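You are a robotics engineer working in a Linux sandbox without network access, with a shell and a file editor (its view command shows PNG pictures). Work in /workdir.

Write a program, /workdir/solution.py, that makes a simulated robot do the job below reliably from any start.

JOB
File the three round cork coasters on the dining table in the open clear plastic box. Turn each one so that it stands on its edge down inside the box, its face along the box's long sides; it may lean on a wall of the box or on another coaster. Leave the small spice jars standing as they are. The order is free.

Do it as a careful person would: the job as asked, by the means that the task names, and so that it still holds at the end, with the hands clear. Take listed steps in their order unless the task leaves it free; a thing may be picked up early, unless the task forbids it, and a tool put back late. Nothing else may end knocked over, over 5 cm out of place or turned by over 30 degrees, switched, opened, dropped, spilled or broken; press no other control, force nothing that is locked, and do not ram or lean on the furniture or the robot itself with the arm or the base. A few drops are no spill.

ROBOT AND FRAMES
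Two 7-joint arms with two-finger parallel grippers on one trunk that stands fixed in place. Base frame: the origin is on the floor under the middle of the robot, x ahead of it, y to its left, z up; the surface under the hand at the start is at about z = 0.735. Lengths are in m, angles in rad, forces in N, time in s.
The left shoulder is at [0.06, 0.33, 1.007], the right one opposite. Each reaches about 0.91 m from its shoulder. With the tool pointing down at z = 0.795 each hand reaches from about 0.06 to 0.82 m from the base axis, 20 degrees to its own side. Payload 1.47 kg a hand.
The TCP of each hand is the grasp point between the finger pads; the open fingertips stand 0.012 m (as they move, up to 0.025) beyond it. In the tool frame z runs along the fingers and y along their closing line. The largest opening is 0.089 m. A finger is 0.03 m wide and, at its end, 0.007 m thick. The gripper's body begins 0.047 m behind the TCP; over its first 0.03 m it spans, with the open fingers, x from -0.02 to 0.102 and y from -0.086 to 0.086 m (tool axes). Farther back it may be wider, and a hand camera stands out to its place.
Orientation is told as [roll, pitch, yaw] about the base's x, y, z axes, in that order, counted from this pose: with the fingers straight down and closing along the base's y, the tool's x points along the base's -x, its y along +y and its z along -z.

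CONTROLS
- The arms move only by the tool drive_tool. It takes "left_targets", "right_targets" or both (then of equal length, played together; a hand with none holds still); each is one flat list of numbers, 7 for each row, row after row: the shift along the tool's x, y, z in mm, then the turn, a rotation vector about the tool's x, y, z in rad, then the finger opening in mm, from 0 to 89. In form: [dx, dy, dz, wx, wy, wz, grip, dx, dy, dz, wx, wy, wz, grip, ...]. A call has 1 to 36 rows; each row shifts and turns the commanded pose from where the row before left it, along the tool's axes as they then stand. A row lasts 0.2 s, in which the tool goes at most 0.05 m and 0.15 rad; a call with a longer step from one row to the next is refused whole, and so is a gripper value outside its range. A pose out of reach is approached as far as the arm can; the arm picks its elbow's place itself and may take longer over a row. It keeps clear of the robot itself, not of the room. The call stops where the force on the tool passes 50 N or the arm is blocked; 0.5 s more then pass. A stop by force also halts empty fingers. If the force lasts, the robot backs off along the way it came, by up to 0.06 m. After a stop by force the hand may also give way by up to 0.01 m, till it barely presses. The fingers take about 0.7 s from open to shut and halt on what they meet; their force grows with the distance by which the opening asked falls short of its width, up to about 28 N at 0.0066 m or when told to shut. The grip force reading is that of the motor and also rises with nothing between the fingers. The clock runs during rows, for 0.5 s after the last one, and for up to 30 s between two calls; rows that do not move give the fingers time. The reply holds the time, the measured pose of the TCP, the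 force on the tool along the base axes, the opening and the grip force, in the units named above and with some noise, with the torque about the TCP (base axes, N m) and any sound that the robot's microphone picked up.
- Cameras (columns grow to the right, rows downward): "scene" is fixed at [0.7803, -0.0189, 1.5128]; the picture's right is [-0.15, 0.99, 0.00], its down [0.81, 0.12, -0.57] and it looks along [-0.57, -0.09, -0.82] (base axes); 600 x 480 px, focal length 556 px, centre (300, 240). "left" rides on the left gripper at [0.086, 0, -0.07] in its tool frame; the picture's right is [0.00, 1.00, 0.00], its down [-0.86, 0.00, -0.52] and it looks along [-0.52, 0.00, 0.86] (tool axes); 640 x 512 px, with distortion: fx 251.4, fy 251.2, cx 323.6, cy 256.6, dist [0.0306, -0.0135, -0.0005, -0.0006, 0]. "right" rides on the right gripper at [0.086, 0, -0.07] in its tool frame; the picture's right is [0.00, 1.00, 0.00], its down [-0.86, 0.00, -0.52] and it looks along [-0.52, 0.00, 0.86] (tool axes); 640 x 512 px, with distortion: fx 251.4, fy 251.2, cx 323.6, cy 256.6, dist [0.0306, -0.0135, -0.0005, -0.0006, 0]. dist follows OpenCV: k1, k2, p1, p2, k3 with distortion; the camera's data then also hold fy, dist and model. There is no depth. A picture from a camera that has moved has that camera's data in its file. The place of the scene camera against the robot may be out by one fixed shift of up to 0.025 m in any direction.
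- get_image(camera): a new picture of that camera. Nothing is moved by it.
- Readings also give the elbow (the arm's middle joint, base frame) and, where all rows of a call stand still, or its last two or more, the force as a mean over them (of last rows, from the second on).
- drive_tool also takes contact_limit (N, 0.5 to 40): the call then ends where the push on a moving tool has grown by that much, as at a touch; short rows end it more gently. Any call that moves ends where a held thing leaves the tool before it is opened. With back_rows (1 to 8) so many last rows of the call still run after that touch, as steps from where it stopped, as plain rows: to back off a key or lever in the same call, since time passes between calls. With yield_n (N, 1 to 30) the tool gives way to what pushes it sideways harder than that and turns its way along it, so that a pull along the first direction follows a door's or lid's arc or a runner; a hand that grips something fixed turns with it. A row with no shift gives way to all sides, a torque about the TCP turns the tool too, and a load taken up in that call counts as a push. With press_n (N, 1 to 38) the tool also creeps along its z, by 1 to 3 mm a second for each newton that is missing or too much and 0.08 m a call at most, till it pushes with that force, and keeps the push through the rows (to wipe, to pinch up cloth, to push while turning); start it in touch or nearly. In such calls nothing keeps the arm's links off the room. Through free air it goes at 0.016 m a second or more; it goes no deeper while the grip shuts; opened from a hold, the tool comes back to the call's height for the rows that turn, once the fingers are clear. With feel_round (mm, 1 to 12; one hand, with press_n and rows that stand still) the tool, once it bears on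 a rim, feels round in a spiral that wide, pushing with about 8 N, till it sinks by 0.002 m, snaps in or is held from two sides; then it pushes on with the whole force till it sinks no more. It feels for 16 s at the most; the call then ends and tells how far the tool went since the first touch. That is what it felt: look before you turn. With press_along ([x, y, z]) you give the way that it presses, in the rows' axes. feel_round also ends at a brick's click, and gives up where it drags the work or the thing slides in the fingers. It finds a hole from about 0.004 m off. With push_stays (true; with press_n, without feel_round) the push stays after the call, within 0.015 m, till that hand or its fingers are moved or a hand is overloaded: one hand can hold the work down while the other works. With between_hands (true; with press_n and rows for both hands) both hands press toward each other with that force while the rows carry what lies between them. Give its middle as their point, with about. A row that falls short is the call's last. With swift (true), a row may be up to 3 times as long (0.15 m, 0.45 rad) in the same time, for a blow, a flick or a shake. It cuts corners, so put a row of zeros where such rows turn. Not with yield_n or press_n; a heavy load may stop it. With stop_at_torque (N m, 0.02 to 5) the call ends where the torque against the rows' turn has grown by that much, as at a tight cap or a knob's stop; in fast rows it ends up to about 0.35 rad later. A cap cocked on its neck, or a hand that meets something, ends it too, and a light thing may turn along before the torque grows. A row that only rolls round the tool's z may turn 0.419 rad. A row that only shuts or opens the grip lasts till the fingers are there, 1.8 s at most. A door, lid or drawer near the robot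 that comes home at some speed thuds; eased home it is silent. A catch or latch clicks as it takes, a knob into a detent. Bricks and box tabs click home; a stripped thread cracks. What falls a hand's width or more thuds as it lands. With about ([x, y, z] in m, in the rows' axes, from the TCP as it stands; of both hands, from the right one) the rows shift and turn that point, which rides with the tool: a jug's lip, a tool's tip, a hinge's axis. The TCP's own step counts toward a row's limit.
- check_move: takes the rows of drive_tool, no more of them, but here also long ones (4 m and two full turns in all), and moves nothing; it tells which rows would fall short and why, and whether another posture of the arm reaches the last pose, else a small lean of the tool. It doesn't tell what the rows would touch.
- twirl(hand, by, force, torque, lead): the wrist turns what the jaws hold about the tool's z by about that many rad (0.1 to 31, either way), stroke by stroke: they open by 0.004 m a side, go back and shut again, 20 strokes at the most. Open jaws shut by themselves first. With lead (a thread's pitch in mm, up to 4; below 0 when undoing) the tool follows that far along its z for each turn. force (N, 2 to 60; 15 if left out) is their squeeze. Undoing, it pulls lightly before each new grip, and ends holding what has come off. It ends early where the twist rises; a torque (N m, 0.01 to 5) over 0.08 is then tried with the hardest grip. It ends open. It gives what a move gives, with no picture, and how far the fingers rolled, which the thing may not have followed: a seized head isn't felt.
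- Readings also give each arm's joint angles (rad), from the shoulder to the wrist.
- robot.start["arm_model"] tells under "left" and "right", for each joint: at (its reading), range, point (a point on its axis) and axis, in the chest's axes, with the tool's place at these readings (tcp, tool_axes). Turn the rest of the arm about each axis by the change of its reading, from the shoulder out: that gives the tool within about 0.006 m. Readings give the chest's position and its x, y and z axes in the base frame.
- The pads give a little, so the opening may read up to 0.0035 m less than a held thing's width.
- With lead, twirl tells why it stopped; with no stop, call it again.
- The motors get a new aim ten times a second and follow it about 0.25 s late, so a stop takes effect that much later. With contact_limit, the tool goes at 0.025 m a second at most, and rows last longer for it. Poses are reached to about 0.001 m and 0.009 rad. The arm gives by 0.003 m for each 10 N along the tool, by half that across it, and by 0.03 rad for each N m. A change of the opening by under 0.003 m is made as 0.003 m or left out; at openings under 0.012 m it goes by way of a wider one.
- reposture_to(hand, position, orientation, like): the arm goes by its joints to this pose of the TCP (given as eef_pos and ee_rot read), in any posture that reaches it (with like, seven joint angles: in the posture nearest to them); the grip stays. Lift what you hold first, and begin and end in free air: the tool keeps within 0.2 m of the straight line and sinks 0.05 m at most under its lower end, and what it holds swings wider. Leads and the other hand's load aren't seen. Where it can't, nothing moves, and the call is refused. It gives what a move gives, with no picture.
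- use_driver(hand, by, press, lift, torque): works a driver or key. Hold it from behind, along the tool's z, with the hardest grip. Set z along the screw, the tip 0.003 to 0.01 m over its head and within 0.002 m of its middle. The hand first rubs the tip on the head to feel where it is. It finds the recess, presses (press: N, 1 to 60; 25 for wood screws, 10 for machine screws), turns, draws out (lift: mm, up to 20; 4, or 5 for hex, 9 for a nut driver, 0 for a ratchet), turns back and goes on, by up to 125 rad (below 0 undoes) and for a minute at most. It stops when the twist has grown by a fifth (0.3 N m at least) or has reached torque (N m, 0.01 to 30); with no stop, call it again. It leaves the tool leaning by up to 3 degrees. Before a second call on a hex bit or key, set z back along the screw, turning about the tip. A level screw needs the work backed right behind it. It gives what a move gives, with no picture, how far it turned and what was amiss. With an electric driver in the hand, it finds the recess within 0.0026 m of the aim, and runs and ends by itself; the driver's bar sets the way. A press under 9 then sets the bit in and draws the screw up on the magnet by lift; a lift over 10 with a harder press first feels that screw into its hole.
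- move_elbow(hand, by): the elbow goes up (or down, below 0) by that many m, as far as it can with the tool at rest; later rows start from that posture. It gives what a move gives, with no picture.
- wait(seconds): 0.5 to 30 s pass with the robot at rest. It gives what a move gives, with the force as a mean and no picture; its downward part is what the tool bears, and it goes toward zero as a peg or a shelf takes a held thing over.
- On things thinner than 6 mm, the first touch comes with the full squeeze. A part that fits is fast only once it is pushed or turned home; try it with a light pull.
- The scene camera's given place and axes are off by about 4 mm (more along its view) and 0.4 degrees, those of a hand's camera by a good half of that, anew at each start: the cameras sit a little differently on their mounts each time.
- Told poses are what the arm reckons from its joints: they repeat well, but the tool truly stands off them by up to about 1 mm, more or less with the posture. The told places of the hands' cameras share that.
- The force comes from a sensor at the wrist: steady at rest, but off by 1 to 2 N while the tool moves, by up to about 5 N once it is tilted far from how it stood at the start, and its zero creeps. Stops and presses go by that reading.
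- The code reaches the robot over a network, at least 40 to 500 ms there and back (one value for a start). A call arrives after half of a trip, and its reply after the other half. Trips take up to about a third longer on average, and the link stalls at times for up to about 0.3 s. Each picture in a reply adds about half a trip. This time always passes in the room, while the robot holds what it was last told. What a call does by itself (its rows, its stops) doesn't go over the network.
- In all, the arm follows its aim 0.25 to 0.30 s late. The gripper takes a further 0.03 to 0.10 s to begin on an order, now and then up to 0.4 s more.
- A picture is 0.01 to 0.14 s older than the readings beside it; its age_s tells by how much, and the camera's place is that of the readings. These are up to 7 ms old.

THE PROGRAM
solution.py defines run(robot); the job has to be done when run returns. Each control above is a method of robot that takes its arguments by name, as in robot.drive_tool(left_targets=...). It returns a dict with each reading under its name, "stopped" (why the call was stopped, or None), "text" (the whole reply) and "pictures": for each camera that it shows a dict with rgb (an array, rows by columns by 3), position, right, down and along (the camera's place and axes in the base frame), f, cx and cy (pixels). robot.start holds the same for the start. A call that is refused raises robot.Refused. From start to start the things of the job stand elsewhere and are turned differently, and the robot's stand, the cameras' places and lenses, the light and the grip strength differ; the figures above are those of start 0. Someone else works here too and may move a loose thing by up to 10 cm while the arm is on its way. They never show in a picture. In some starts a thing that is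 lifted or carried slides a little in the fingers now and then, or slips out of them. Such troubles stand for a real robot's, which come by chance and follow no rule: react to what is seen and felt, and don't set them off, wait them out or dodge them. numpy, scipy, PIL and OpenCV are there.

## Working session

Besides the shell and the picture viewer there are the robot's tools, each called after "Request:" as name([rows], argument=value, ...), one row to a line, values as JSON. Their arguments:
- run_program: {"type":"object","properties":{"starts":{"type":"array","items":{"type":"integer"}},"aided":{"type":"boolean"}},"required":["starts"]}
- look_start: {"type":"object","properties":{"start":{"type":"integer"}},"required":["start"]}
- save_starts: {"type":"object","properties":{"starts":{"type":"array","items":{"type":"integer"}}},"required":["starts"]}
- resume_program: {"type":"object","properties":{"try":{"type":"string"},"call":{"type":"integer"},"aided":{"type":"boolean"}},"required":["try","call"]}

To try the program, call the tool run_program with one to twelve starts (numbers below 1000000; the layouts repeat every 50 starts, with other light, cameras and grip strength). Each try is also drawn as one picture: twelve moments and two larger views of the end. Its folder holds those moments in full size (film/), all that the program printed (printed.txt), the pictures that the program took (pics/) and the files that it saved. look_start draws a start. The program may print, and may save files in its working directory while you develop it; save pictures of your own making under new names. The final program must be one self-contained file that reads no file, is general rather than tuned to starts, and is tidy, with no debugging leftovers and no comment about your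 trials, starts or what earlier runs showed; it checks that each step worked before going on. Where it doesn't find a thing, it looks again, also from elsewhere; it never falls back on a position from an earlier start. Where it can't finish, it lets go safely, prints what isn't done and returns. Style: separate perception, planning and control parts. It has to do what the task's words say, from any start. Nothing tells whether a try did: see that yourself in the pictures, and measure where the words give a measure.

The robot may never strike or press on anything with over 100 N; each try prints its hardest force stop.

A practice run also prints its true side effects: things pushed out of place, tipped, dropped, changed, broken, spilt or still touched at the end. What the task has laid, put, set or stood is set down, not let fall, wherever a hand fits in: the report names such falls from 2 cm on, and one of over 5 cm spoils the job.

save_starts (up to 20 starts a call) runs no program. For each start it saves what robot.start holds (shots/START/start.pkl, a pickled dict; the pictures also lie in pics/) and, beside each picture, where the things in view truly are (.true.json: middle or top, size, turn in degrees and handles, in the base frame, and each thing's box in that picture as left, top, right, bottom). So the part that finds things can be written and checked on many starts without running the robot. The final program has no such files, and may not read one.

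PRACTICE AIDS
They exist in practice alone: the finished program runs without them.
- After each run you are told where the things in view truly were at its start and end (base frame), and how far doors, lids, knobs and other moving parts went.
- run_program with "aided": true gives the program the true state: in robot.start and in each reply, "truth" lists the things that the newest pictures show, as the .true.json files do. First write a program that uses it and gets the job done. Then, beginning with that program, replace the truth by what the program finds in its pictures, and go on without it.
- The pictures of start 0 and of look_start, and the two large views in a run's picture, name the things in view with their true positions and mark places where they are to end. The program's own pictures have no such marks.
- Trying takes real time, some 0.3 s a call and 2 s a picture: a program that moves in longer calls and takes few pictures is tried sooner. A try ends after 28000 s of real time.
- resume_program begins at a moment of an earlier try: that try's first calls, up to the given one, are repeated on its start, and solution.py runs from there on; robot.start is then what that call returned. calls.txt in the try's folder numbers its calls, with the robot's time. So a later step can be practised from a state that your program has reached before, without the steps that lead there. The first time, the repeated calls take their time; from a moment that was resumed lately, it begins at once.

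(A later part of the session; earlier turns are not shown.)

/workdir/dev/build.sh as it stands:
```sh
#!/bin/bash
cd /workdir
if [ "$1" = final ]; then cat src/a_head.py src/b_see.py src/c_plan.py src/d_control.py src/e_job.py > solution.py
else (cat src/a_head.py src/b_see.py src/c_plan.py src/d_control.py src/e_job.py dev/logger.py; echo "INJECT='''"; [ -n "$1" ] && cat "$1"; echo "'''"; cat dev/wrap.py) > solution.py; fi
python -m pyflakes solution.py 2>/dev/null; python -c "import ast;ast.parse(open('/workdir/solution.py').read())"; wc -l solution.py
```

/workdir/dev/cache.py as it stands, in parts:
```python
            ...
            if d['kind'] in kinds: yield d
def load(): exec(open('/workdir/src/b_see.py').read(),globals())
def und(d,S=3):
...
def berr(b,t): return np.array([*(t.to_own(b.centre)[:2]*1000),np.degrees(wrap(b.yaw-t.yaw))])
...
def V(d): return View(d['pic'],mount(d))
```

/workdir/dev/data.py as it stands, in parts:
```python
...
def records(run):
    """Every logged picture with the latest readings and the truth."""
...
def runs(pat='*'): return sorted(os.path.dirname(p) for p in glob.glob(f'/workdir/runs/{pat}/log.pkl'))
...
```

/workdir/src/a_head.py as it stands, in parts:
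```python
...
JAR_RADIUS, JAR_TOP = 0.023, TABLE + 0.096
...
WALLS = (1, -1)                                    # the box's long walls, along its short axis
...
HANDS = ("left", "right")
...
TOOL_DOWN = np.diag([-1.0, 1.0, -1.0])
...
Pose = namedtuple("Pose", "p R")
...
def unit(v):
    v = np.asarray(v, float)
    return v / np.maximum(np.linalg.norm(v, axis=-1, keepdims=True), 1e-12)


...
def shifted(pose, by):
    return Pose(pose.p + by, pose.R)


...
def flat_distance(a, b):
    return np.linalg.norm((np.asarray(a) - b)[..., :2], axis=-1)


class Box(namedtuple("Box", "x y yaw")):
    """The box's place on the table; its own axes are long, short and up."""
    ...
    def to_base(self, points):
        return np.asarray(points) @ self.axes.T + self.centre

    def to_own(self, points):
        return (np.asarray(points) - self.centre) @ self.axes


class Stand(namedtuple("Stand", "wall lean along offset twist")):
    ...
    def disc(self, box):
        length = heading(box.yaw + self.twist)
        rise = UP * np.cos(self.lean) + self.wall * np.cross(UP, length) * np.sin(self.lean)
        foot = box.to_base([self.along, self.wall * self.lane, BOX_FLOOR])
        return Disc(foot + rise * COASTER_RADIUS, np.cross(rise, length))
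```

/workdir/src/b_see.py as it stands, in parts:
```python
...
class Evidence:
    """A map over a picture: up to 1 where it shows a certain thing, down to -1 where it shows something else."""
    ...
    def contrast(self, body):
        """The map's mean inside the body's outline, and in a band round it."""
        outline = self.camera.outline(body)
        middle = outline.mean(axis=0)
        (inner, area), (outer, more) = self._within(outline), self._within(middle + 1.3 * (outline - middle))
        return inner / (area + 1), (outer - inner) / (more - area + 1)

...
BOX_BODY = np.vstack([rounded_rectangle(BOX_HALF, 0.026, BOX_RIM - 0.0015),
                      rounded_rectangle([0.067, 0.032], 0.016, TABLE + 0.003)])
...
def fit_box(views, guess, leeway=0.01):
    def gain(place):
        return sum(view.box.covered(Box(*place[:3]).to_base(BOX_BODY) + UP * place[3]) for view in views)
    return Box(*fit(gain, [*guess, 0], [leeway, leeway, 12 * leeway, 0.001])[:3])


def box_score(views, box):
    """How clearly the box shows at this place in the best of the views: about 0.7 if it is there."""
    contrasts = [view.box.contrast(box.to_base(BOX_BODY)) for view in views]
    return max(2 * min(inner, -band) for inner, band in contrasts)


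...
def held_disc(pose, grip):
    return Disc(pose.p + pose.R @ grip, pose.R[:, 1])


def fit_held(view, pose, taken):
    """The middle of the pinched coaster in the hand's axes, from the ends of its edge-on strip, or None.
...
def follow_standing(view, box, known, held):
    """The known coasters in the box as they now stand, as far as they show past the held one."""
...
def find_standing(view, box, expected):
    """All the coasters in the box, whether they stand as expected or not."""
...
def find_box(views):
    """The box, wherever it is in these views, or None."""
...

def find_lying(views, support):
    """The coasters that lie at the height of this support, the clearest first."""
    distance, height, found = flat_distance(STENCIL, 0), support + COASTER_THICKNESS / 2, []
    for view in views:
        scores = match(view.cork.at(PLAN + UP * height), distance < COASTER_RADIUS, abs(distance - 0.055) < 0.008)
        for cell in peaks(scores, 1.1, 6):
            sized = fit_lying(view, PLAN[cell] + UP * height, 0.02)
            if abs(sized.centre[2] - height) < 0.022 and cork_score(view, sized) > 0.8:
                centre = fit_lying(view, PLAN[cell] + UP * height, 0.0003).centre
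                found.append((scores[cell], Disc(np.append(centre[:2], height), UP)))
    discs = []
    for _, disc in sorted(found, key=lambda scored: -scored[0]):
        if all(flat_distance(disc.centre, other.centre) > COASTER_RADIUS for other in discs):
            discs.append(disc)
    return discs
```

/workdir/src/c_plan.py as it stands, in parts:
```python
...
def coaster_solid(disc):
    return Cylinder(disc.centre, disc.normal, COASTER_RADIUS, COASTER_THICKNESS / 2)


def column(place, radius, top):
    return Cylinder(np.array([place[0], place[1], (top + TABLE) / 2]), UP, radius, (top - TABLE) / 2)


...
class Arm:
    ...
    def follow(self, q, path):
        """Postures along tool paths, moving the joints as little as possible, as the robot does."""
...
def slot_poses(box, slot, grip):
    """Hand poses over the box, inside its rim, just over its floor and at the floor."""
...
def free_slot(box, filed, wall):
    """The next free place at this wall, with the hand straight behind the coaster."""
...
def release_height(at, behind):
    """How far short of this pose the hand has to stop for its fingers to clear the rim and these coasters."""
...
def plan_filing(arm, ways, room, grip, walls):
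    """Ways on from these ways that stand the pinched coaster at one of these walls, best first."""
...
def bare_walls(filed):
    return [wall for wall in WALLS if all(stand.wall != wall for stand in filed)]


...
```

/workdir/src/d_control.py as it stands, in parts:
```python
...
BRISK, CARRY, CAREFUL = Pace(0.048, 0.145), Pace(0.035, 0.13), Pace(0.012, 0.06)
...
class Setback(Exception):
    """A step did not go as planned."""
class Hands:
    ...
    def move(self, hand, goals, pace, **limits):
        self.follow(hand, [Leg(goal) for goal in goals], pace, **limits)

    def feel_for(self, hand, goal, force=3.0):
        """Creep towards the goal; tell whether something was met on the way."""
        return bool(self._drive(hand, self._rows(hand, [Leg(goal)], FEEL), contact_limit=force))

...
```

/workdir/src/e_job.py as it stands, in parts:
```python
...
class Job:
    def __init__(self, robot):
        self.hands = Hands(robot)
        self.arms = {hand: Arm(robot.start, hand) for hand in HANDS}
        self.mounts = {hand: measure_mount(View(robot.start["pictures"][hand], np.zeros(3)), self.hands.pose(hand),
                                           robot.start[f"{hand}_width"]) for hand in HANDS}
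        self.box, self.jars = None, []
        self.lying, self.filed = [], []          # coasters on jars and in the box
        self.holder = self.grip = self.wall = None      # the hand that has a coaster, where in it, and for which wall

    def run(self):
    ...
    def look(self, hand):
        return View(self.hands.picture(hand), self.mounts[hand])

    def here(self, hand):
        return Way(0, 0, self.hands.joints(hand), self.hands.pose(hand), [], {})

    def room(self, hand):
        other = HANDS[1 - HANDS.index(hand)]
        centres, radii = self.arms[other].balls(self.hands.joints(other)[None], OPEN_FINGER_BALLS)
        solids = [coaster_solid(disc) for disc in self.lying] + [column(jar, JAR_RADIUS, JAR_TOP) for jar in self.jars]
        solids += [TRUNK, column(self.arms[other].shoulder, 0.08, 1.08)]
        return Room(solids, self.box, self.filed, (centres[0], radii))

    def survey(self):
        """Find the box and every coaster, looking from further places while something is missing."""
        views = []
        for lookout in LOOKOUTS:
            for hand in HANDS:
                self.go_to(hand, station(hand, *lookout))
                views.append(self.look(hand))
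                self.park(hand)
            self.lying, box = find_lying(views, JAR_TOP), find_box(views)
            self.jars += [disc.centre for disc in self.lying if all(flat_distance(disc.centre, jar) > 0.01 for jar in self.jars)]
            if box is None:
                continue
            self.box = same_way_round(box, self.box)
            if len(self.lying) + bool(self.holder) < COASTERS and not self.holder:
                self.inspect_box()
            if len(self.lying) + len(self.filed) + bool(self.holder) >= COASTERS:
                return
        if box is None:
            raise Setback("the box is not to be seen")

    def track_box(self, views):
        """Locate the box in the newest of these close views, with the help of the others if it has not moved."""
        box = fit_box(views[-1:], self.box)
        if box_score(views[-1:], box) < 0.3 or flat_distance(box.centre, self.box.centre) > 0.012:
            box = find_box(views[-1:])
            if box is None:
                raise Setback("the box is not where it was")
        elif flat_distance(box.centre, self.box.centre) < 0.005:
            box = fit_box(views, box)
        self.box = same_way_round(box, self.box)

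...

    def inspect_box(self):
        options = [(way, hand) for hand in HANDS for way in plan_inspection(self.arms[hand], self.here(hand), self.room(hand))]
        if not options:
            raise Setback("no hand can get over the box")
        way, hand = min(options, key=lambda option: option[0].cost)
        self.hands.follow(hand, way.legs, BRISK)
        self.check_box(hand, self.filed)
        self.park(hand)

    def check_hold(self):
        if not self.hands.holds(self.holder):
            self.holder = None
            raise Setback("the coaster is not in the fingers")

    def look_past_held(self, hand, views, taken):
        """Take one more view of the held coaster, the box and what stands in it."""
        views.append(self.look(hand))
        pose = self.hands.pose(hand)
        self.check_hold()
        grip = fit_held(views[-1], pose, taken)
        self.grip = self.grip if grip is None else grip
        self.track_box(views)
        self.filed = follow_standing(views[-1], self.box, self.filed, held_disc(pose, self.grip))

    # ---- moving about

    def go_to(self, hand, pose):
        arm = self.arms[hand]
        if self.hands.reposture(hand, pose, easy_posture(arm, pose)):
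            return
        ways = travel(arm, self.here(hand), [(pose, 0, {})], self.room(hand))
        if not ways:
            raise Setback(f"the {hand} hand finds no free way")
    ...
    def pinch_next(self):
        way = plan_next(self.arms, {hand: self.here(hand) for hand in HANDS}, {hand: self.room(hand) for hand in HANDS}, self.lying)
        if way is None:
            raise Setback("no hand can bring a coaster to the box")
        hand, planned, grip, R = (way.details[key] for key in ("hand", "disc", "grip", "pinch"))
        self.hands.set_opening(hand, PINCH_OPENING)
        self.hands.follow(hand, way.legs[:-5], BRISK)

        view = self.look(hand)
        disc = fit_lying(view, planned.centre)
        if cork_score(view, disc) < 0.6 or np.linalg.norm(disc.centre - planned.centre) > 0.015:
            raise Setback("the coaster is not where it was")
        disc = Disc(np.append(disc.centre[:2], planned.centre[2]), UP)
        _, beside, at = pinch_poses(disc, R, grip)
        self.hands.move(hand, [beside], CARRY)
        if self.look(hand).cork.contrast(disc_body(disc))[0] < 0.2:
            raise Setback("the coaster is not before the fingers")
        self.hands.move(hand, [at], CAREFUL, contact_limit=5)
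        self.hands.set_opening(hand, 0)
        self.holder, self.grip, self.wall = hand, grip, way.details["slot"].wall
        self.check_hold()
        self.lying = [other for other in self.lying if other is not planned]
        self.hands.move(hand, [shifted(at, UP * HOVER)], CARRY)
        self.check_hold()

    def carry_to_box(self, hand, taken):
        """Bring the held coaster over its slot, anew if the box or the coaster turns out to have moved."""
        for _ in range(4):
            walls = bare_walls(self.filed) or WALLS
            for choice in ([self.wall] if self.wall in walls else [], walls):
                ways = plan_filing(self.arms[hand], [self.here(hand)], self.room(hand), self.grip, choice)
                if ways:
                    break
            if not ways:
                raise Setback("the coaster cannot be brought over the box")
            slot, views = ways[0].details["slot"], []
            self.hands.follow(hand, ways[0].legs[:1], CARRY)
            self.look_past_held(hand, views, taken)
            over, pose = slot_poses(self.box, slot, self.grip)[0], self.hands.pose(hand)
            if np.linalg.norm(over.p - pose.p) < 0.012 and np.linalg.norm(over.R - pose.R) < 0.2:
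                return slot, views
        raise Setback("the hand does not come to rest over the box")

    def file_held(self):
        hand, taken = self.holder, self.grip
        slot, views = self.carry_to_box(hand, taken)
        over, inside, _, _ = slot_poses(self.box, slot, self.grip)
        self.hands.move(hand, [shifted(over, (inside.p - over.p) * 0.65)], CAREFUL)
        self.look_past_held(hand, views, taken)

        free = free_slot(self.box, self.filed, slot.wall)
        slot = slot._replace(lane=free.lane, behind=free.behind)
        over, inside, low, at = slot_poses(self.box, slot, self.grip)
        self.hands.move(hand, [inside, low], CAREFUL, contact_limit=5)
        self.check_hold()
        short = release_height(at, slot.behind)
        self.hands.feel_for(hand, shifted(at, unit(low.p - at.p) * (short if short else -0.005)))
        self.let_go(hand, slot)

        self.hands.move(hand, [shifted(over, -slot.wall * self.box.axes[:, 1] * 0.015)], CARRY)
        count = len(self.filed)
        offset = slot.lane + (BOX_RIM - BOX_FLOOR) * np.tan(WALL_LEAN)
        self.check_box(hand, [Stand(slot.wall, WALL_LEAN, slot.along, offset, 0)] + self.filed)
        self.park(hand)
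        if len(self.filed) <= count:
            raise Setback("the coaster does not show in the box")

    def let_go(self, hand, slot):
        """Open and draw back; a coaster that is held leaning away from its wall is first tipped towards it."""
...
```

```bash
cd /workdir; python - <<'EOF'
import re
p='src/b_see.py'; s=open(p).read()
s=s.replace('''def find_lying(views, support):''','''def follow_box(view, known):
    """The box in this close view, or None; it is sought afresh if bare cloth shows where it was."""
    bare = Evidence(view.camera, np.maximum(-view.box.values, 0))
    box = fit_box([view], known, 0.001)
    if box_score([view], box) > 0.15 and bare.contrast(box.to_base(BOX_BODY))[0] < 0.018 \\
            and flat_distance(box.centre, known.centre) < 0.008:
        return box
    return find_box([view])


def find_lying(views, support):''')
open(p,'w').write(s)
EOF
cat > dev/t17.py <<'EOF'
exec(open('/workdir/dev/cache.py').read())
from multiprocessing import Pool
M=(0,0.003,0.006,0.01,0.015,0.025,0.05,0.1)
def one(r):
    rng=np.random.default_rng(len(r)+int(r.split('start')[1])); out=[]
    for d in records(r):
        if d['cam']=='scene' or not ('look_past_held' in d['tag'] or 'check_box' in d['tag']): continue
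        v=V(d); t=d['box']; row=[]
        for m in M:
            a=rng.uniform(0,6.3); k=Box(t.x+m*np.cos(a),t.y+m*np.sin(a),t.yaw+rng.uniform(-1,1)*min(m*8,.4))
            b=follow_box(v,k); row.append([99]*3 if b is None else berr(b,t))
        out.append(row)
    return out
with Pool(4) as p: R=np.array(sum(p.map(one,runs('01[56]*')),[]))
for i,m in enumerate(M):
    e=abs(R[:,i]); print(m,'none',(e[:,0]==99).sum(),'of',len(e)); e=e[e[:,0]!=99]; print(np.percentile(e,[50,90,97,100],axis=0).T.round(1).tolist())
EOF
OMP_NUM_THREADS=1 python dev/t17.py
```

```text
0 none 0 of 129
[[0.7, 1.7, 2.4, 4.6], [0.6, 1.3, 1.6, 2.0], [0.2, 0.6, 0.8, 1.3]]
0.003 none 0 of 129
[[1.1, 2.1, 2.6, 3.0], [0.6, 1.3, 1.7, 2.2], [0.4, 1.1, 1.3, 1.9]]
0.006 none 0 of 129
[[1.0, 3.9, 5.0, 5.5], [0.7, 1.8, 2.6, 3.7], [0.6, 2.0, 2.6, 3.2]]
0.01 none 0 of 129
[[1.6, 5.2, 6.8, 12.3], [0.8, 3.1, 5.0, 29.9], [0.6, 2.9, 5.2, 55.1]]
0.015 none 2 of 129
[[1.1, 5.9, 10.3, 15.4], [0.7, 2.0, 8.7, 29.9], [0.5, 2.4, 7.8, 55.1]]
0.025 none 1 of 129
[[1.0, 2.6, 5.7, 22.2], [0.7, 1.5, 3.2, 29.9], [0.4, 1.7, 8.9, 55.1]]
0.05 none 2 of 129
[[1.0, 2.6, 4.8, 12.3], [0.7, 1.5, 3.2, 29.9], [0.4, 1.6, 6.0, 55.1]]
0.1 none 2 of 129
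[[1.0, 2.6, 4.8, 12.3], [0.7, 1.5, 3.2, 29.9], [0.4, 1.6, 6.0, 55.1]]
```

```bash
cd /workdir; python - <<'EOF'
p='src/b_see.py'; s=open(p).read()
a=s.index('def follow_box'); b=s.index('def find_lying')
s=s[:a]+'''def follow_box(view, known):
    """The box at or beside its known place in this close view; None if it has gone from there."""
    box = fit_box([view], known, 0.001)
    if flat_distance(box.centre, known.centre) > 0.004:
        box = fit_box([view], box, 0.003)
    bare_cloth = Evidence(view.camera, np.maximum(-view.box.values, 0)).contrast(box.to_base(BOX_BODY))[0]
    near = flat_distance(box.centre, known.centre) < 0.012 and abs(box.yaw - known.yaw) < 0.15
    return box if near and bare_cloth < 0.018 and box_score([view], box) > 0.15 else None


'''+s[b:]
open(p,'w').write(s)
EOF
OMP_NUM_THREADS=1 python dev/t17.py
```

```text
0 none 0 of 129
[[0.7, 1.7, 2.4, 5.7], [0.6, 1.3, 1.6, 2.0], [0.2, 0.6, 0.8, 1.3]]
0.003 none 0 of 129
[[1.1, 2.2, 2.8, 5.6], [0.6, 1.3, 1.7, 2.2], [0.4, 1.1, 1.4, 1.9]]
0.006 none 0 of 129
[[1.1, 4.0, 5.1, 5.6], [0.7, 1.7, 2.6, 3.7], [0.5, 1.4, 2.1, 3.2]]
0.01 none 4 of 129
[[1.0, 2.6, 6.6, 8.9], [0.7, 1.5, 2.0, 5.9], [0.4, 1.8, 3.7, 8.1]]
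0.015 none 123 of 129
[[5.7, 14.6, 15.2, 15.4], [0.7, 4.1, 5.5, 6.2], [1.2, 5.5, 5.6, 5.7]]
0.025 none 128 of 129
[[21.8, 21.8, 21.8, 21.8], [2.6, 2.6, 2.6, 2.6], [5.8, 5.8, 5.8, 5.8]]
0.05 none 129 of 129Traceback (most recent call last):
  File "/workdir/dev/t17.py", line 16, in <module>
    e=abs(R[:,i]); print(m,'none',(e[:,0]==99).sum(),'of',len(e)); e=e[e[:,0]!=99]; print(np.percentile(e,[50,90,97,100],axis=0).T.round(1).tolist())
                                                                                          ~~~~~~~~~~~~~^^^^^^^^^^^^^^^^^^^^^^^^^
    return _quantile_unchecked(
        a, q, axis, out, overwrite_input, method, keepdims, weights)
    return _ureduce(a,
                    func=_quantile_ureduce_func,
    ...<5 lines>...
                    overwrite_input=overwrite_input,
                    method=method)
    r = func(a, **kwargs)
    result = _quantile(arr,
                       quantiles=q,
    ...<2 lines>...
                       out=out,
                       weights=wgt)
    slices_having_nans = np.isnan(arr[-1, ...])
                                  ~~~^^^^^^^^^
IndexError: index -1 is out of bounds for axis 0 with size 0
```

```bash
cd /workdir; python - <<'EOF'
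p='src/e_job.py'; s=open(p).read()
a=s.index('    def track_box'); b=s.index('    def inspect_box')
s=s[:a]+'''    def look_at_box(self, hand):
        view = self.look(hand)
        box = follow_box(view, self.box)
        if box is None:
            raise Setback("the box is not where it was")
        self.box = box
        return view

    def check_box(self, hand, expected):
        view = self.look_at_box(hand)
        self.filed = find_standing(view, self.box, expected)

'''+s[b:]
a=s.index('    def look_past_held'); b=s.index('    # ---- moving about')
s=s[:a]+'''    def look_past_held(self, hand):
        """See where the box is, what stands in it and how far the held coaster has slid."""
        view, pose = self.look_at_box(hand), self.hands.pose(hand)
        self.check_hold()
        grip = fit_held(view, pose, self.taken)
        self.grip = self.grip if grip is None else grip
        self.filed = follow_standing(view, self.box, self.filed, held_disc(pose, self.grip))

'''+s[b:]
s=s.replace('''        self.box, self.jars = None, []
        self.lying, self.filed = [], []          # coasters on jars and in the box
        self.holder = self.grip = self.wall = None      # the hand that has a coaster, where in it, and for which wall
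''','''        self.box, self.bare_jars = None, []
        self.lying, self.filed = [], []          # coasters on jars and in the box
        self.holder = self.wall = None           # the hand that has a coaster, and the wall it is meant for
        self.taken = self.grip = None            # where in the hand that coaster was taken and where it is now
''')
s=s.replace('''        solids = [coaster_solid(disc) for disc in self.lying] + [column(jar, JAR_RADIUS, JAR_TOP) for jar in self.jars]
''','''        jars = self.bare_jars + [disc.centre for disc in self.lying]
        solids = [coaster_solid(disc) for disc in self.lying] + [column(jar, JAR_RADIUS, JAR_TOP) for jar in jars]
''')
s=s.replace('''            self.jars += [disc.centre for disc in self.lying if all(flat_distance(disc.centre, jar) > 0.01 for jar in self.jars)]
''','''            self.bare_jars = [jar for jar in self.bare_jars if all(flat_distance(disc.centre, jar) > 0.03 for disc in self.lying)]
''')
s=s.replace('''        self.holder, self.grip, self.wall = hand, grip, way.details["slot"].wall
''','''        self.holder, self.wall, self.taken, self.grip = hand, way.details["slot"].wall, grip, grip
''')
s=s.replace('''        self.lying = [other for other in self.lying if other is not planned]
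''','''        self.lying = [other for other in self.lying if other is not planned]
        self.bare_jars.append(disc.centre)
''')
a=s.index('    def carry_to_box'); b=s.index('        self.hands.move(hand, [shifted(over, -slot.wall')
s=s[:a]+'''    def carry_to_box(self, hand):
        """Bring the held coaster over its slot, anew if the box or the coaster turns out to have moved."""
        for _ in range(4):
            walls = bare_walls(self.filed) or WALLS
            for choice in ([self.wall] if self.wall in walls else [], walls):
                ways = plan_filing(self.arms[hand], [self.here(hand)], self.room(hand), self.grip, choice)
                if ways:
                    break
            if not ways:
                raise Setback("the coaster cannot be brought over the box")
            slot = ways[0].details["slot"]
            self.hands.follow(hand, ways[0].legs[:1], CARRY)
            self.look_past_held(hand)
            over, pose = slot_poses(self.box, slot, self.grip)[0], self.hands.pose(hand)
            if np.linalg.norm(over.p - pose.p) < 0.012 and np.linalg.norm(over.R - pose.R) < 0.2:
                return slot
        raise Setback("the hand does not come to rest over the box")

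    def file_held(self):
        hand = self.holder
        slot = self.carry_to_box(hand)
        over, inside, _, _ = slot_poses(self.box, slot, self.grip)
        self.hands.move(hand, [shifted(over, (inside.p - over.p) * 0.65)], CAREFUL)
        self.look_past_held(hand)

        free = free_slot(self.box, self.filed, slot.wall)
        slot = slot._replace(lane=free.lane, behind=free.behind)
        over, inside, low, at = slot_poses(self.box, slot, self.grip)
        self.hands.move(hand, [inside, low], CAREFUL, contact_limit=5)
        self.check_hold()
        short = release_height(at, slot.behind)
        self.hands.feel_for(hand, shifted(at, unit(low.p - at.p) * (short if short else -0.005)))
        self.let_go(hand, slot)

'''+s[b:]
open(p,'w').write(s)
EOF
dev/build.sh
```

```text
1168 solution.py
```

Request:
run_program(starts=[54,55,58,60,61,62,64,66,68,69,70,71], aided=true)

```text
start 54: the program ran to its end; ended at 166 s after 68 calls; force stops 0; side effects: none; picture: runs/018_start54/film.png
truly, at the start (base frame, m): cork coaster middle [0.37, -0.05, 0.834], turned 90.0 degrees; food box top [0.506, -0.115, 0.739], turned -173.0 degrees; cork coaster middle [0.45, 0.13, 0.834], turned 90.0 degrees; cork coaster middle [0.45, -0.25, 0.834], turned 90.0 degrees; spice jar middle [0.45, -0.25, 0.781], turned 90.0 degrees; spice jar middle [0.45, 0.13, 0.781], turned 90.0 degrees; spice jar middle [0.37, -0.05, 0.781], turned 90.0 degrees; food box middle [0.506, -0.115, 0.765], turned -173.0 degrees
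truly, at the end (base frame, m): cork coaster middle [0.516, -0.081, 0.785], turned -34.0 degrees; food box top [0.507, -0.114, 0.739], turned -172.0 degrees; cork coaster middle [0.487, -0.091, 0.786], turned 168.0 degrees; cork coaster middle [0.506, -0.149, 0.785], turned 22.0 degrees; lid middle [0.45, -0.25, 0.823], turned 90.0 degrees; spice jar middle [0.45, -0.25, 0.781], turned 90.0 degrees; autumn mug middle [0.588, -0.539, 0.788], turned -130.0 degrees; lid middle [0.45, 0.13, 0.823], turned 90.0 degrees; spice jar middle [0.45, 0.13, 0.781], turned 90.0 degrees; food box middle [0.507, -0.114, 0.765], turned -172.0 degrees; oilcloth clip middle [0.232, -0.63, 0.723], turned 90.0 degrees; lid middle [0.37, -0.05, 0.823], turned 90.0 degrees
All coasters stand in the box.
r(-0,49)l7 r(-0,50)l7 l(29,49)l6 seen [7, 7, 7] t 165.8

start 55: the program ran to its end; ended at 170 s after 66 calls; force stops 0; side effects: none; picture: runs/018_start55/film.png
truly, at the start (base frame, m): cork coaster middle [0.37, -0.05, 0.834], turned 90.0 degrees; food box top [0.644, 0.039, 0.739], turned -86.0 degrees; cork coaster middle [0.45, 0.13, 0.834], turned 90.0 degrees; cork coaster middle [0.45, -0.25, 0.834], turned 90.0 degrees; spice jar middle [0.45, -0.25, 0.781], turned 90.0 degrees; spice jar middle [0.45, 0.13, 0.781], turned 90.0 degrees; spice jar middle [0.37, -0.05, 0.781], turned 90.0 degrees; food box middle [0.644, 0.039, 0.765], turned -86.0 degrees; autumn mug middle [0.588, -0.539, 0.788], turned -130.0 degrees; round trivet middle [0.772, -0.189, 0.739], turned 90.0 degrees; plastic box lid middle [0.625, -0.675, 0.988], turned 130.0 degrees
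truly, at the end (base frame, m): cork coaster middle [0.61, 0.047, 0.785], turned -123.0 degrees; food box top [0.644, 0.039, 0.739], turned -86.0 degrees; cork coaster middle [0.678, 0.039, 0.785], turned 53.0 degrees; cork coaster middle [0.618, 0.022, 0.785], turned 88.0 degrees; lid middle [0.45, -0.25, 0.823], turned 90.0 degrees; spice jar middle [0.45, -0.25, 0.781], turned 90.0 degrees; plastic box lid middle [0.625, -0.675, 0.988], turned 130.0 degrees; autumn mug middle [0.588, -0.539, 0.788], turned -130.0 degrees; lid middle [0.45, 0.13, 0.823], turned 90.0 degrees; spice jar middle [0.45, 0.13, 0.781], turned 90.0 degrees; plastic tub middle [0.445, -0.76, 0.805], turned 90.0 degrees; oilcloth clip middle [0.232, -0.63, 0.723], turned 90.0 degrees; lid middle [0.37, -0.05, 0.823], turned 90.0 degrees
All coasters stand in the box.
l(-1,49)l7 l(0,49)l7 r(30,47)l5 seen [6, 7, 7] t 170.1

start 58: the program ran to its end; ended at 178 s after 65 calls; force stops 0; side effects: none; picture: runs/018_start58/film.png
truly, at the start (base frame, m): cork coaster middle [0.37, -0.05, 0.834], turned 90.0 degrees; food box top [0.574, 0.135, 0.739], turned -68.0 degrees; cork coaster middle [0.45, 0.13, 0.834], turned 90.0 degrees; cork coaster middle [0.45, -0.25, 0.834], turned 90.0 degrees; spice jar middle [0.45, 0.13, 0.781], turned 90.0 degrees; spice jar middle [0.45, -0.25, 0.781], turned 90.0 degrees; spice jar middle [0.37, -0.05, 0.781], turned 90.0 degrees; food box middle [0.574, 0.135, 0.765], turned -68.0 degrees; round trivet middle [0.772, -0.189, 0.739], turned 90.0 degrees
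truly, at the end (base frame, m): cork coaster middle [0.589, 0.163, 0.786], turned 48.0 degrees; food box top [0.574, 0.135, 0.739], turned -68.0 degrees; cork coaster middle [0.608, 0.139, 0.786], turned -45.0 degrees; cork coaster middle [0.539, 0.129, 0.785], turned -30.0 degrees; lid middle [0.45, -0.25, 0.823], turned 90.0 degrees; spice jar middle [0.45, -0.25, 0.781], turned 90.0 degrees; autumn mug middle [0.588, -0.539, 0.788], turned -130.0 degrees; lid middle [0.45, 0.13, 0.823], turned 90.0 degrees; spice jar middle [0.45, 0.13, 0.781], turned 90.0 degrees; plastic tub middle [0.445, -0.76, 0.805], turned 90.0 degrees; oilcloth clip middle [0.232, -0.63, 0.723], turned 90.0 degrees; lid middle [0.37, -0.05, 0.823], turned 90.0 degrees; food box middle [0.574, 0.135, 0.765], turned -68.0 degrees
All coasters stand in the box.
r(1,48)l7 l(-1,50)l7 l(-33,46)l6 seen [7, 9, 6] t 176.9

start 60: the program ran to its end; ended at 168 s after 66 calls; force stops 0; side effects: none; picture: runs/018_start60/film.png
truly, at the start (base frame, m): cork coaster middle [0.42, -0.05, 0.834], turned 90.0 degrees; food box top [0.646, 0.019, 0.739], turned 137.0 degrees; cork coaster middle [0.5, 0.13, 0.834], turned 90.0 degrees; cork coaster middle [0.5, -0.25, 0.834], turned 90.0 degrees; spice jar middle [0.5, 0.13, 0.781], turned 90.0 degrees; spice jar middle [0.5, -0.25, 0.781], turned 90.0 degrees; spice jar middle [0.42, -0.05, 0.781], turned 90.0 degrees; food box middle [0.646, 0.019, 0.765], turned 137.0 degrees
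truly, at the end (base frame, m): cork coaster middle [0.64, -0.009, 0.785], turned 1.0 degrees; food box top [0.646, 0.019, 0.739], turned 137.0 degrees; cork coaster middle [0.673, 0.04, 0.785], turned 0.0 degrees; cork coaster middle [0.616, 0.002, 0.785], turned -36.0 degrees; lid middle [0.5, -0.25, 0.823], turned 90.0 degrees; spice jar middle [0.5, -0.25, 0.781], turned 90.0 degrees; plastic box lid middle [0.675, -0.675, 0.988], turned 130.0 degrees; autumn mug middle [0.638, -0.539, 0.788], turned -130.0 degrees; lid middle [0.5, 0.13, 0.823], turned 90.0 degrees; spice jar middle [0.5, 0.13, 0.781], turned 90.0 degrees; oilcloth clip middle [0.282, -0.63, 0.723], turned 90.0 degrees; plastic tub middle [0.495, -0.76, 0.805], turned 90.0 degrees; lid middle [0.42, -0.05, 0.823], turned 90.0 degrees
All coasters stand in the box.
r(8,52)l7 l(2,50)l7 r(-32,44)l5 seen [8, 7, 8] t 167.7

start 61: the program ran to its end; ended at 173 s after 68 calls; force stops 0; side effects: none; picture: runs/018_start61/film.png
truly, at the start (base frame, m): cork coaster middle [0.37, 0.0, 0.834], turned 90.0 degrees; food box top [0.594, 0.123, 0.739], turned -130.0 degrees; cork coaster middle [0.45, 0.18, 0.834], turned 90.0 degrees; cork coaster middle [0.45, -0.2, 0.834], turned 90.0 degrees; spice jar middle [0.45, 0.18, 0.781], turned 90.0 degrees; spice jar middle [0.45, -0.2, 0.781], turned 90.0 degrees; spice jar middle [0.37, 0.0, 0.781], turned 90.0 degrees; food box middle [0.594, 0.123, 0.765], turned -130.0 degrees; round trivet middle [0.772, -0.139, 0.739], turned 90.0 degrees; autumn mug middle [0.588, -0.489, 0.788], turned -130.0 degrees
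truly, at the end (base frame, m): cork coaster middle [0.572, 0.152, 0.785], turned 35.0 degrees; food box top [0.594, 0.125, 0.739], turned -130.0 degrees; cork coaster middle [0.626, 0.122, 0.785], turned 43.0 degrees; cork coaster middle [0.614, 0.097, 0.786], turned 62.0 degrees; lid middle [0.45, -0.2, 0.823], turned 90.0 degrees; lid middle [0.45, 0.18, 0.823], turned 90.0 degrees; autumn mug middle [0.588, -0.489, 0.788], turned -130.0 degrees; spice jar middle [0.45, -0.2, 0.781], turned 90.0 degrees; spice jar middle [0.45, 0.18, 0.781], turned 90.0 degrees
All coasters stand in the box.
r(-0,49)l7 r(-2,49)l7 l(30,46)l6 seen [7, 7, 8] t 172.6

start 62: the program ran to its end; ended at 183 s after 68 calls; force stops 0; side effects: none; picture: runs/018_start62/film.png
truly, at the start (base frame, m): cork coaster middle [0.37, 0.0, 0.834], turned 90.0 degrees; food box top [0.51, -0.03, 0.739], turned 4.0 degrees; cork coaster middle [0.45, 0.18, 0.834], turned 90.0 degrees; cork coaster middle [0.45, -0.2, 0.834], turned 90.0 degrees; spice jar middle [0.45, 0.18, 0.781], turned 90.0 degrees; spice jar middle [0.45, -0.2, 0.781], turned 90.0 degrees; food box middle [0.51, -0.03, 0.765], turned 4.0 degrees; spice jar middle [0.37, 0.0, 0.781], turned 90.0 degrees; autumn mug middle [0.588, -0.489, 0.788], turned -130.0 degrees; round trivet middle [0.772, -0.139, 0.739], turned 90.0 degrees
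truly, at the end (base frame, m): cork coaster middle [0.527, -0.052, 0.785], turned 49.0 degrees; food box top [0.511, -0.028, 0.739], turned 4.0 degrees; cork coaster middle [0.521, 0.005, 0.785], turned 168.0 degrees; cork coaster middle [0.501, -0.062, 0.785], turned 18.0 degrees; lid middle [0.45, -0.2, 0.823], turned 90.0 degrees; autumn mug middle [0.588, -0.489, 0.788], turned -130.0 degrees; lid middle [0.45, 0.18, 0.823], turned 90.0 degrees; spice jar middle [0.45, -0.2, 0.781], turned 90.0 degrees; spice jar middle [0.45, 0.18, 0.781], turned 90.0 degrees; oilcloth clip middle [0.232, -0.58, 0.723], turned 90.0 degrees
All coasters stand in the box.
l(3,54)l7 r(-2,49)l7 r(-32,44)l6 seen [8, 6, 7] t 182.4

start 64: the program ran to its end; ended at 157 s after 65 calls; force stops 0; side effects: none; picture: runs/018_start64/film.png
truly, at the start (base frame, m): cork coaster middle [0.37, 0.0, 0.834], turned 90.0 degrees; food box top [0.629, 0.15, 0.739], turned -81.0 degrees; cork coaster middle [0.45, 0.18, 0.834], turned 90.0 degrees; cork coaster middle [0.45, -0.2, 0.834], turned 90.0 degrees; spice jar middle [0.45, -0.2, 0.781], turned 90.0 degrees; spice jar middle [0.37, 0.0, 0.781], turned 90.0 degrees; spice jar middle [0.45, 0.18, 0.781], turned 90.0 degrees; round trivet middle [0.772, -0.139, 0.739], turned 90.0 degrees; food box middle [0.629, 0.15, 0.765], turned -81.0 degrees; autumn mug middle [0.588, -0.489, 0.788], turned -130.0 degrees
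truly, at the end (base frame, m): cork coaster middle [0.652, 0.173, 0.786], turned 24.0 degrees; food box top [0.63, 0.15, 0.739], turned -80.0 degrees; cork coaster middle [0.664, 0.151, 0.785], turned -39.0 degrees; cork coaster middle [0.596, 0.149, 0.785], turned -41.0 degrees; lid middle [0.45, -0.2, 0.823], turned 90.0 degrees; lid middle [0.45, 0.18, 0.823], turned 90.0 degrees; autumn mug middle [0.588, -0.489, 0.788], turned -130.0 degrees; spice jar middle [0.45, -0.2, 0.781], turned 90.0 degrees; spice jar middle [0.45, 0.18, 0.781], turned 90.0 degrees; oilcloth clip middle [0.232, -0.58, 0.723], turned 90.0 degrees
All coasters stand in the box.
r(-2,48)l7 l(2,53)l7 l(-31,45)l6 seen [8, 8, 6] t 156.8

start 66: the program ran to its end; ended at 162 s after 67 calls; force stops 0; side effects: none; picture: runs/018_start66/film.png
truly, at the start (base frame, m): cork coaster middle [0.37, 0.0, 0.834], turned 90.0 degrees; food box top [0.623, 0.075, 0.739], turned 144.0 degrees; cork coaster middle [0.45, 0.18, 0.834], turned 90.0 degrees; cork coaster middle [0.45, -0.2, 0.834], turned 90.0 degrees; spice jar middle [0.45, 0.18, 0.781], turned 90.0 degrees; spice jar middle [0.45, -0.2, 0.781], turned 90.0 degrees; spice jar middle [0.37, 0.0, 0.781], turned 90.0 degrees; food box middle [0.623, 0.075, 0.765], turned 144.0 degrees
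truly, at the end (base frame, m): cork coaster middle [0.618, 0.046, 0.785], turned 2.0 degrees; food box top [0.624, 0.075, 0.739], turned 145.0 degrees; cork coaster middle [0.65, 0.097, 0.785], turned 128.0 degrees; cork coaster middle [0.596, 0.054, 0.785], turned -23.0 degrees; lid middle [0.45, -0.2, 0.823], turned 90.0 degrees; autumn mug middle [0.588, -0.489, 0.788], turned -130.0 degrees; lid middle [0.45, 0.18, 0.823], turned 90.0 degrees; spice jar middle [0.45, -0.2, 0.781], turned 90.0 degrees; spice jar middle [0.45, 0.18, 0.781], turned 90.0 degrees
All coasters stand in the box.
r(-0,48)l7 l(0,50)l7 r(-31,44)l5 seen [7, 8, 7] t 161.7

start 68: the program ran to its end; ended at 155 s after 65 calls; force stops 0; side effects: none; picture: runs/018_start68/film.png
truly, at the start (base frame, m): cork coaster middle [0.37, 0.0, 0.834], turned 90.0 degrees; food box top [0.589, 0.089, 0.739], turned 70.0 degrees; cork coaster middle [0.45, 0.18, 0.834], turned 90.0 degrees; cork coaster middle [0.45, -0.2, 0.834], turned 90.0 degrees; spice jar middle [0.45, -0.2, 0.781], turned 90.0 degrees; autumn mug middle [0.588, -0.489, 0.788], turned -130.0 degrees; spice jar middle [0.45, 0.18, 0.781], turned 90.0 degrees; round trivet middle [0.772, -0.139, 0.739], turned 90.0 degrees; spice jar middle [0.37, 0.0, 0.781], turned 90.0 degrees; food box middle [0.589, 0.089, 0.765], turned 70.0 degrees; paper towel stand middle [0.848, -0.415, 0.887], turned 130.0 degrees
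truly, at the end (base frame, m): cork coaster middle [0.56, 0.081, 0.785], turned 48.0 degrees; food box top [0.589, 0.09, 0.739], turned 71.0 degrees; cork coaster middle [0.562, 0.111, 0.786], turned -139.0 degrees; cork coaster middle [0.617, 0.069, 0.786], turned -139.0 degrees; lid middle [0.45, -0.2, 0.823], turned 90.0 degrees; autumn mug middle [0.588, -0.489, 0.788], turned -130.0 degrees; lid middle [0.45, 0.18, 0.823], turned 90.0 degrees; spice jar middle [0.45, -0.2, 0.781], turned 90.0 degrees; spice jar middle [0.45, 0.18, 0.781], turned 90.0 degrees; plastic tub middle [0.445, -0.71, 0.805], turned 90.0 degrees; oilcloth clip middle [0.232, -0.58, 0.723], turned 90.0 degrees; steel roasting pan middle [0.71, -0.725, 0.937], turned 130.0 degrees
All coasters stand in the box.
r(2,49)l7 l(-0,49)l7 r(-29,47)l5 seen [3, 8, 8] t 155.2

start 69: the program ran to its end; ended at 175 s after 68 calls; force stops 0; side effects: none; picture: runs/018_start69/film.png
truly, at the start (base frame, m): cork coaster middle [0.37, 0.0, 0.834], turned 90.0 degrees; food box top [0.608, 0.15, 0.739], turned -131.0 degrees; cork coaster middle [0.45, 0.18, 0.834], turned 90.0 degrees; cork coaster middle [0.45, -0.2, 0.834], turned 90.0 degrees; spice jar middle [0.45, 0.18, 0.781], turned 90.0 degrees; spice jar middle [0.45, -0.2, 0.781], turned 90.0 degrees; food box middle [0.608, 0.15, 0.765], turned -131.0 degrees; spice jar middle [0.37, 0.0, 0.781], turned 90.0 degrees; autumn mug middle [0.588, -0.489, 0.788], turned -130.0 degrees
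truly, at the end (base frame, m): cork coaster middle [0.588, 0.179, 0.785], turned 33.0 degrees; food box top [0.609, 0.152, 0.739], turned -131.0 degrees; cork coaster middle [0.64, 0.148, 0.786], turned 42.0 degrees; cork coaster middle [0.628, 0.123, 0.786], turned 59.0 degrees; lid middle [0.45, -0.2, 0.823], turned 90.0 degrees; autumn mug middle [0.588, -0.489, 0.788], turned -130.0 degrees; lid middle [0.45, 0.18, 0.823], turned 90.0 degrees; spice jar middle [0.45, -0.2, 0.781], turned 90.0 degrees; spice jar middle [0.45, 0.18, 0.781], turned 90.0 degrees; oilcloth clip middle [0.232, -0.58, 0.723], turned 90.0 degrees; food box middle [0.609, 0.152, 0.765], turned -131.0 degrees
All coasters stand in the box.
r(-1,49)l7 r(-1,49)l7 l(31,47)l5 seen [7, 7, 7] t 175.0

start 70: the program ran to its end; ended at 175 s after 68 calls; force stops 0; side effects: none; picture: runs/018_start70/film.png
truly, at the start (base frame, m): cork coaster middle [0.37, 0.0, 0.834], turned 90.0 degrees; food box top [0.604, 0.145, 0.739], turned 174.0 degrees; cork coaster middle [0.45, 0.18, 0.834], turned 90.0 degrees; cork coaster middle [0.45, -0.2, 0.834], turned 90.0 degrees; spice jar middle [0.45, -0.2, 0.781], turned 90.0 degrees; spice jar middle [0.45, 0.18, 0.781], turned 90.0 degrees; food box middle [0.604, 0.145, 0.765], turned 174.0 degrees; spice jar middle [0.37, 0.0, 0.781], turned 90.0 degrees; oilcloth clip middle [0.739, 0.583, 0.723], turned 90.0 degrees
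truly, at the end (base frame, m): cork coaster middle [0.615, 0.12, 0.785], turned -137.0 degrees; food box top [0.605, 0.146, 0.739], turned 174.0 degrees; cork coaster middle [0.617, 0.179, 0.785], turned 160.0 degrees; cork coaster middle [0.59, 0.115, 0.785], turned 10.0 degrees; lid middle [0.45, -0.2, 0.823], turned 90.0 degrees; autumn mug middle [0.588, -0.489, 0.788], turned -130.0 degrees; lid middle [0.45, 0.18, 0.823], turned 90.0 degrees; spice jar middle [0.45, -0.2, 0.781], turned 90.0 degrees; spice jar middle [0.45, 0.18, 0.781], turned 90.0 degrees; food box middle [0.605, 0.146, 0.765], turned 174.0 degrees
All coasters stand in the box.
r(1,48)l7 l(1,48)l7 l(-31,44)l7 seen [11, 6, 7] t 174.2

start 71: the program ran to its end; ended at 153 s after 65 calls; force stops 0; side effects: none; picture: runs/018_start71/film.png
truly, at the start (base frame, m): cork coaster middle [0.37, 0.0, 0.834], turned 90.0 degrees; food box top [0.552, 0.088, 0.739], turned -95.0 degrees; cork coaster middle [0.45, 0.18, 0.834], turned 90.0 degrees; cork coaster middle [0.45, -0.2, 0.834], turned 90.0 degrees; spice jar middle [0.45, 0.18, 0.781], turned 90.0 degrees; spice jar middle [0.45, -0.2, 0.781], turned 90.0 degrees; food box middle [0.552, 0.088, 0.765], turned -95.0 degrees; spice jar middle [0.37, 0.0, 0.781], turned 90.0 degrees; autumn mug middle [0.588, -0.489, 0.788], turned -130.0 degrees
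truly, at the end (base frame, m): cork coaster middle [0.579, 0.098, 0.785], turned -48.0 degrees; food box top [0.552, 0.088, 0.739], turned -94.0 degrees; cork coaster middle [0.521, 0.102, 0.786], turned -125.0 degrees; cork coaster middle [0.584, 0.075, 0.785], turned -128.0 degrees; lid middle [0.45, -0.2, 0.823], turned 90.0 degrees; lid middle [0.45, 0.18, 0.823], turned 90.0 degrees; autumn mug middle [0.588, -0.489, 0.788], turned -130.0 degrees; spice jar middle [0.45, -0.2, 0.781], turned 90.0 degrees; spice jar middle [0.45, 0.18, 0.781], turned 90.0 degrees; plastic tub middle [0.445, -0.71, 0.805], turned 90.0 degrees; oilcloth clip middle [0.232, -0.58, 0.723], turned 90.0 degrees
All coasters stand in the box.
r(-1,49)l7 l(1,50)l7 l(-30,46)l5 seen [9, 6, 8] t 152.6
```

```bash
cd /workdir; cat > dev/end.py <<'EOF'
exec(open('/workdir/dev/data.py').read())
import sys
for run in runs(sys.argv[1]):
    log=pickle.load(open(run+'/log.pkl','rb')); box=None; last=[]; slides=[]; prev=None
    for i,(n,k,r,tag) in enumerate(log):
        T=r.get('truth') or []
        b=[t for t in T if t['name']=='food box' and 'centre' in t]
        if b: box=Box(*b[0]['centre'][:2],np.radians(b[0]['yaw']))
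        C=[t for t in T if t['name']=='cork coaster']
        if len(C)==3: last=C
        if 'left_eef_pos' in r:
            g=None
            for h in HANDS:
                if 0.002<r[h+'_width']<0.009 and C:
                    P=Pose(np.array(r[h+'_eef_pos']),Rotation.from_euler('xyz',r[h+'_ee_rot']).as_matrix()@TOOL_DOWN)
                    g=min(((np.array(t['centre'])-P.p)@P.R for t in C),key=np.linalg.norm)
            if g is not None and prev is not None and np.linalg.norm(g-prev)>0.0028: slides.append('%d%s%s'%(i,tag.split('/')[-2][:5],((g-prev)*1000).round()[[0,2]].astype(int).tolist()))
            prev=g
    o=sorted((round(box.to_own(t['centre'])[1]*1000),round(box.to_own(t['centre'])[0]*1000),round(abs(90-t['tilt']))) for t in last)
    print(os.path.basename(run),o,*slides)
EOF
python dev/end.py '01[68]*'
```

```text
016_start1 [(-33, -7, 9), (-25, 18, 11), (35, 9, 7)]
016_start13 [(-35, -5, 7), (26, -17, 6), (32, 11, 8)] 34carry[2, 3] 56move[-1, 3]
016_start17 [(-34, -10, 7), (-27, 11, 8), (33, 11, 8)] 35carry[4, 7] 36carry[-1, 4]
016_start22 [(-34, -7, 8), (26, -18, 7), (32, 11, 7)]
016_start26 [(-33, -10, 6), (-27, 16, 7), (32, 11, 9)] 20file_[-2, -5] 35carry[3, 1] 54carry[4, 3]
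016_start3 [(-34, -9, 8), (-27, 18, 8), (33, 6, 7)] 15carry[-3, -2] 17move[2, 4] 54carry[-3, -2]
016_start30 [(-34, -9, 8), (25, -20, 8), (33, 8, 9)] 15carry[2, 4] 55carry[5, 2]
016_start34 [(-33, -11, 7), (-24, 17, 7), (32, 13, 6)] 54carry[3, 1]
016_start35 [(-33, -11, 8), (-26, 14, 9), (33, 11, 7)]
016_start6 [(-33, -7, 9), (25, -18, 6), (33, 10, 7)] 15carry[3, 2]
016_start7 [(-29, -20, 6), (-24, 14, 6), (33, 9, 8)] 15carry[3, 3] 54carry[3, 2]
016_start9 [(-33, -12, 7), (26, -20, 8), (33, 11, 8)]
018_start54 [(-31, -14, 8), (-26, 17, 8), (35, 6, 7)] 20move[-1, 7] 56carry[-2, 3]
018_start55 [(-33, -10, 7), (-27, 15, 7), (34, 2, 8)]
018_start58 [(-35, -8, 7), (24, -20, 8), (33, 9, 9)]
018_start60 [(-34, -5, 8), (25, -15, 8), (33, 10, 8)] 15carry[8, 4] 35carry[1, 2]
018_start61 [(-34, -7, 8), (26, -18, 8), (33, 9, 9)] 55carry[-2, 1]
018_start62 [(-33, -12, 8), (-25, 14, 8), (32, 12, 7)] 16carry[0, 5]
018_start64 [(-34, -5, 7), (26, -19, 8), (34, 5, 8)]
018_start66 [(-33, -9, 9), (27, -12, 7), (33, 11, 7)]
018_start68 [(-33, -11, 9), (24, -18, 4), (32, 11, 7)] 53carry[2, 3]
018_start69 [(-34, -7, 8), (26, -17, 8), (33, 9, 8)]
018_start70 [(-34, -8, 8), (25, -13, 11), (32, 12, 9)]
018_start71 [(-32, -12, 7), (26, -12, 10), (33, 11, 9)]
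```

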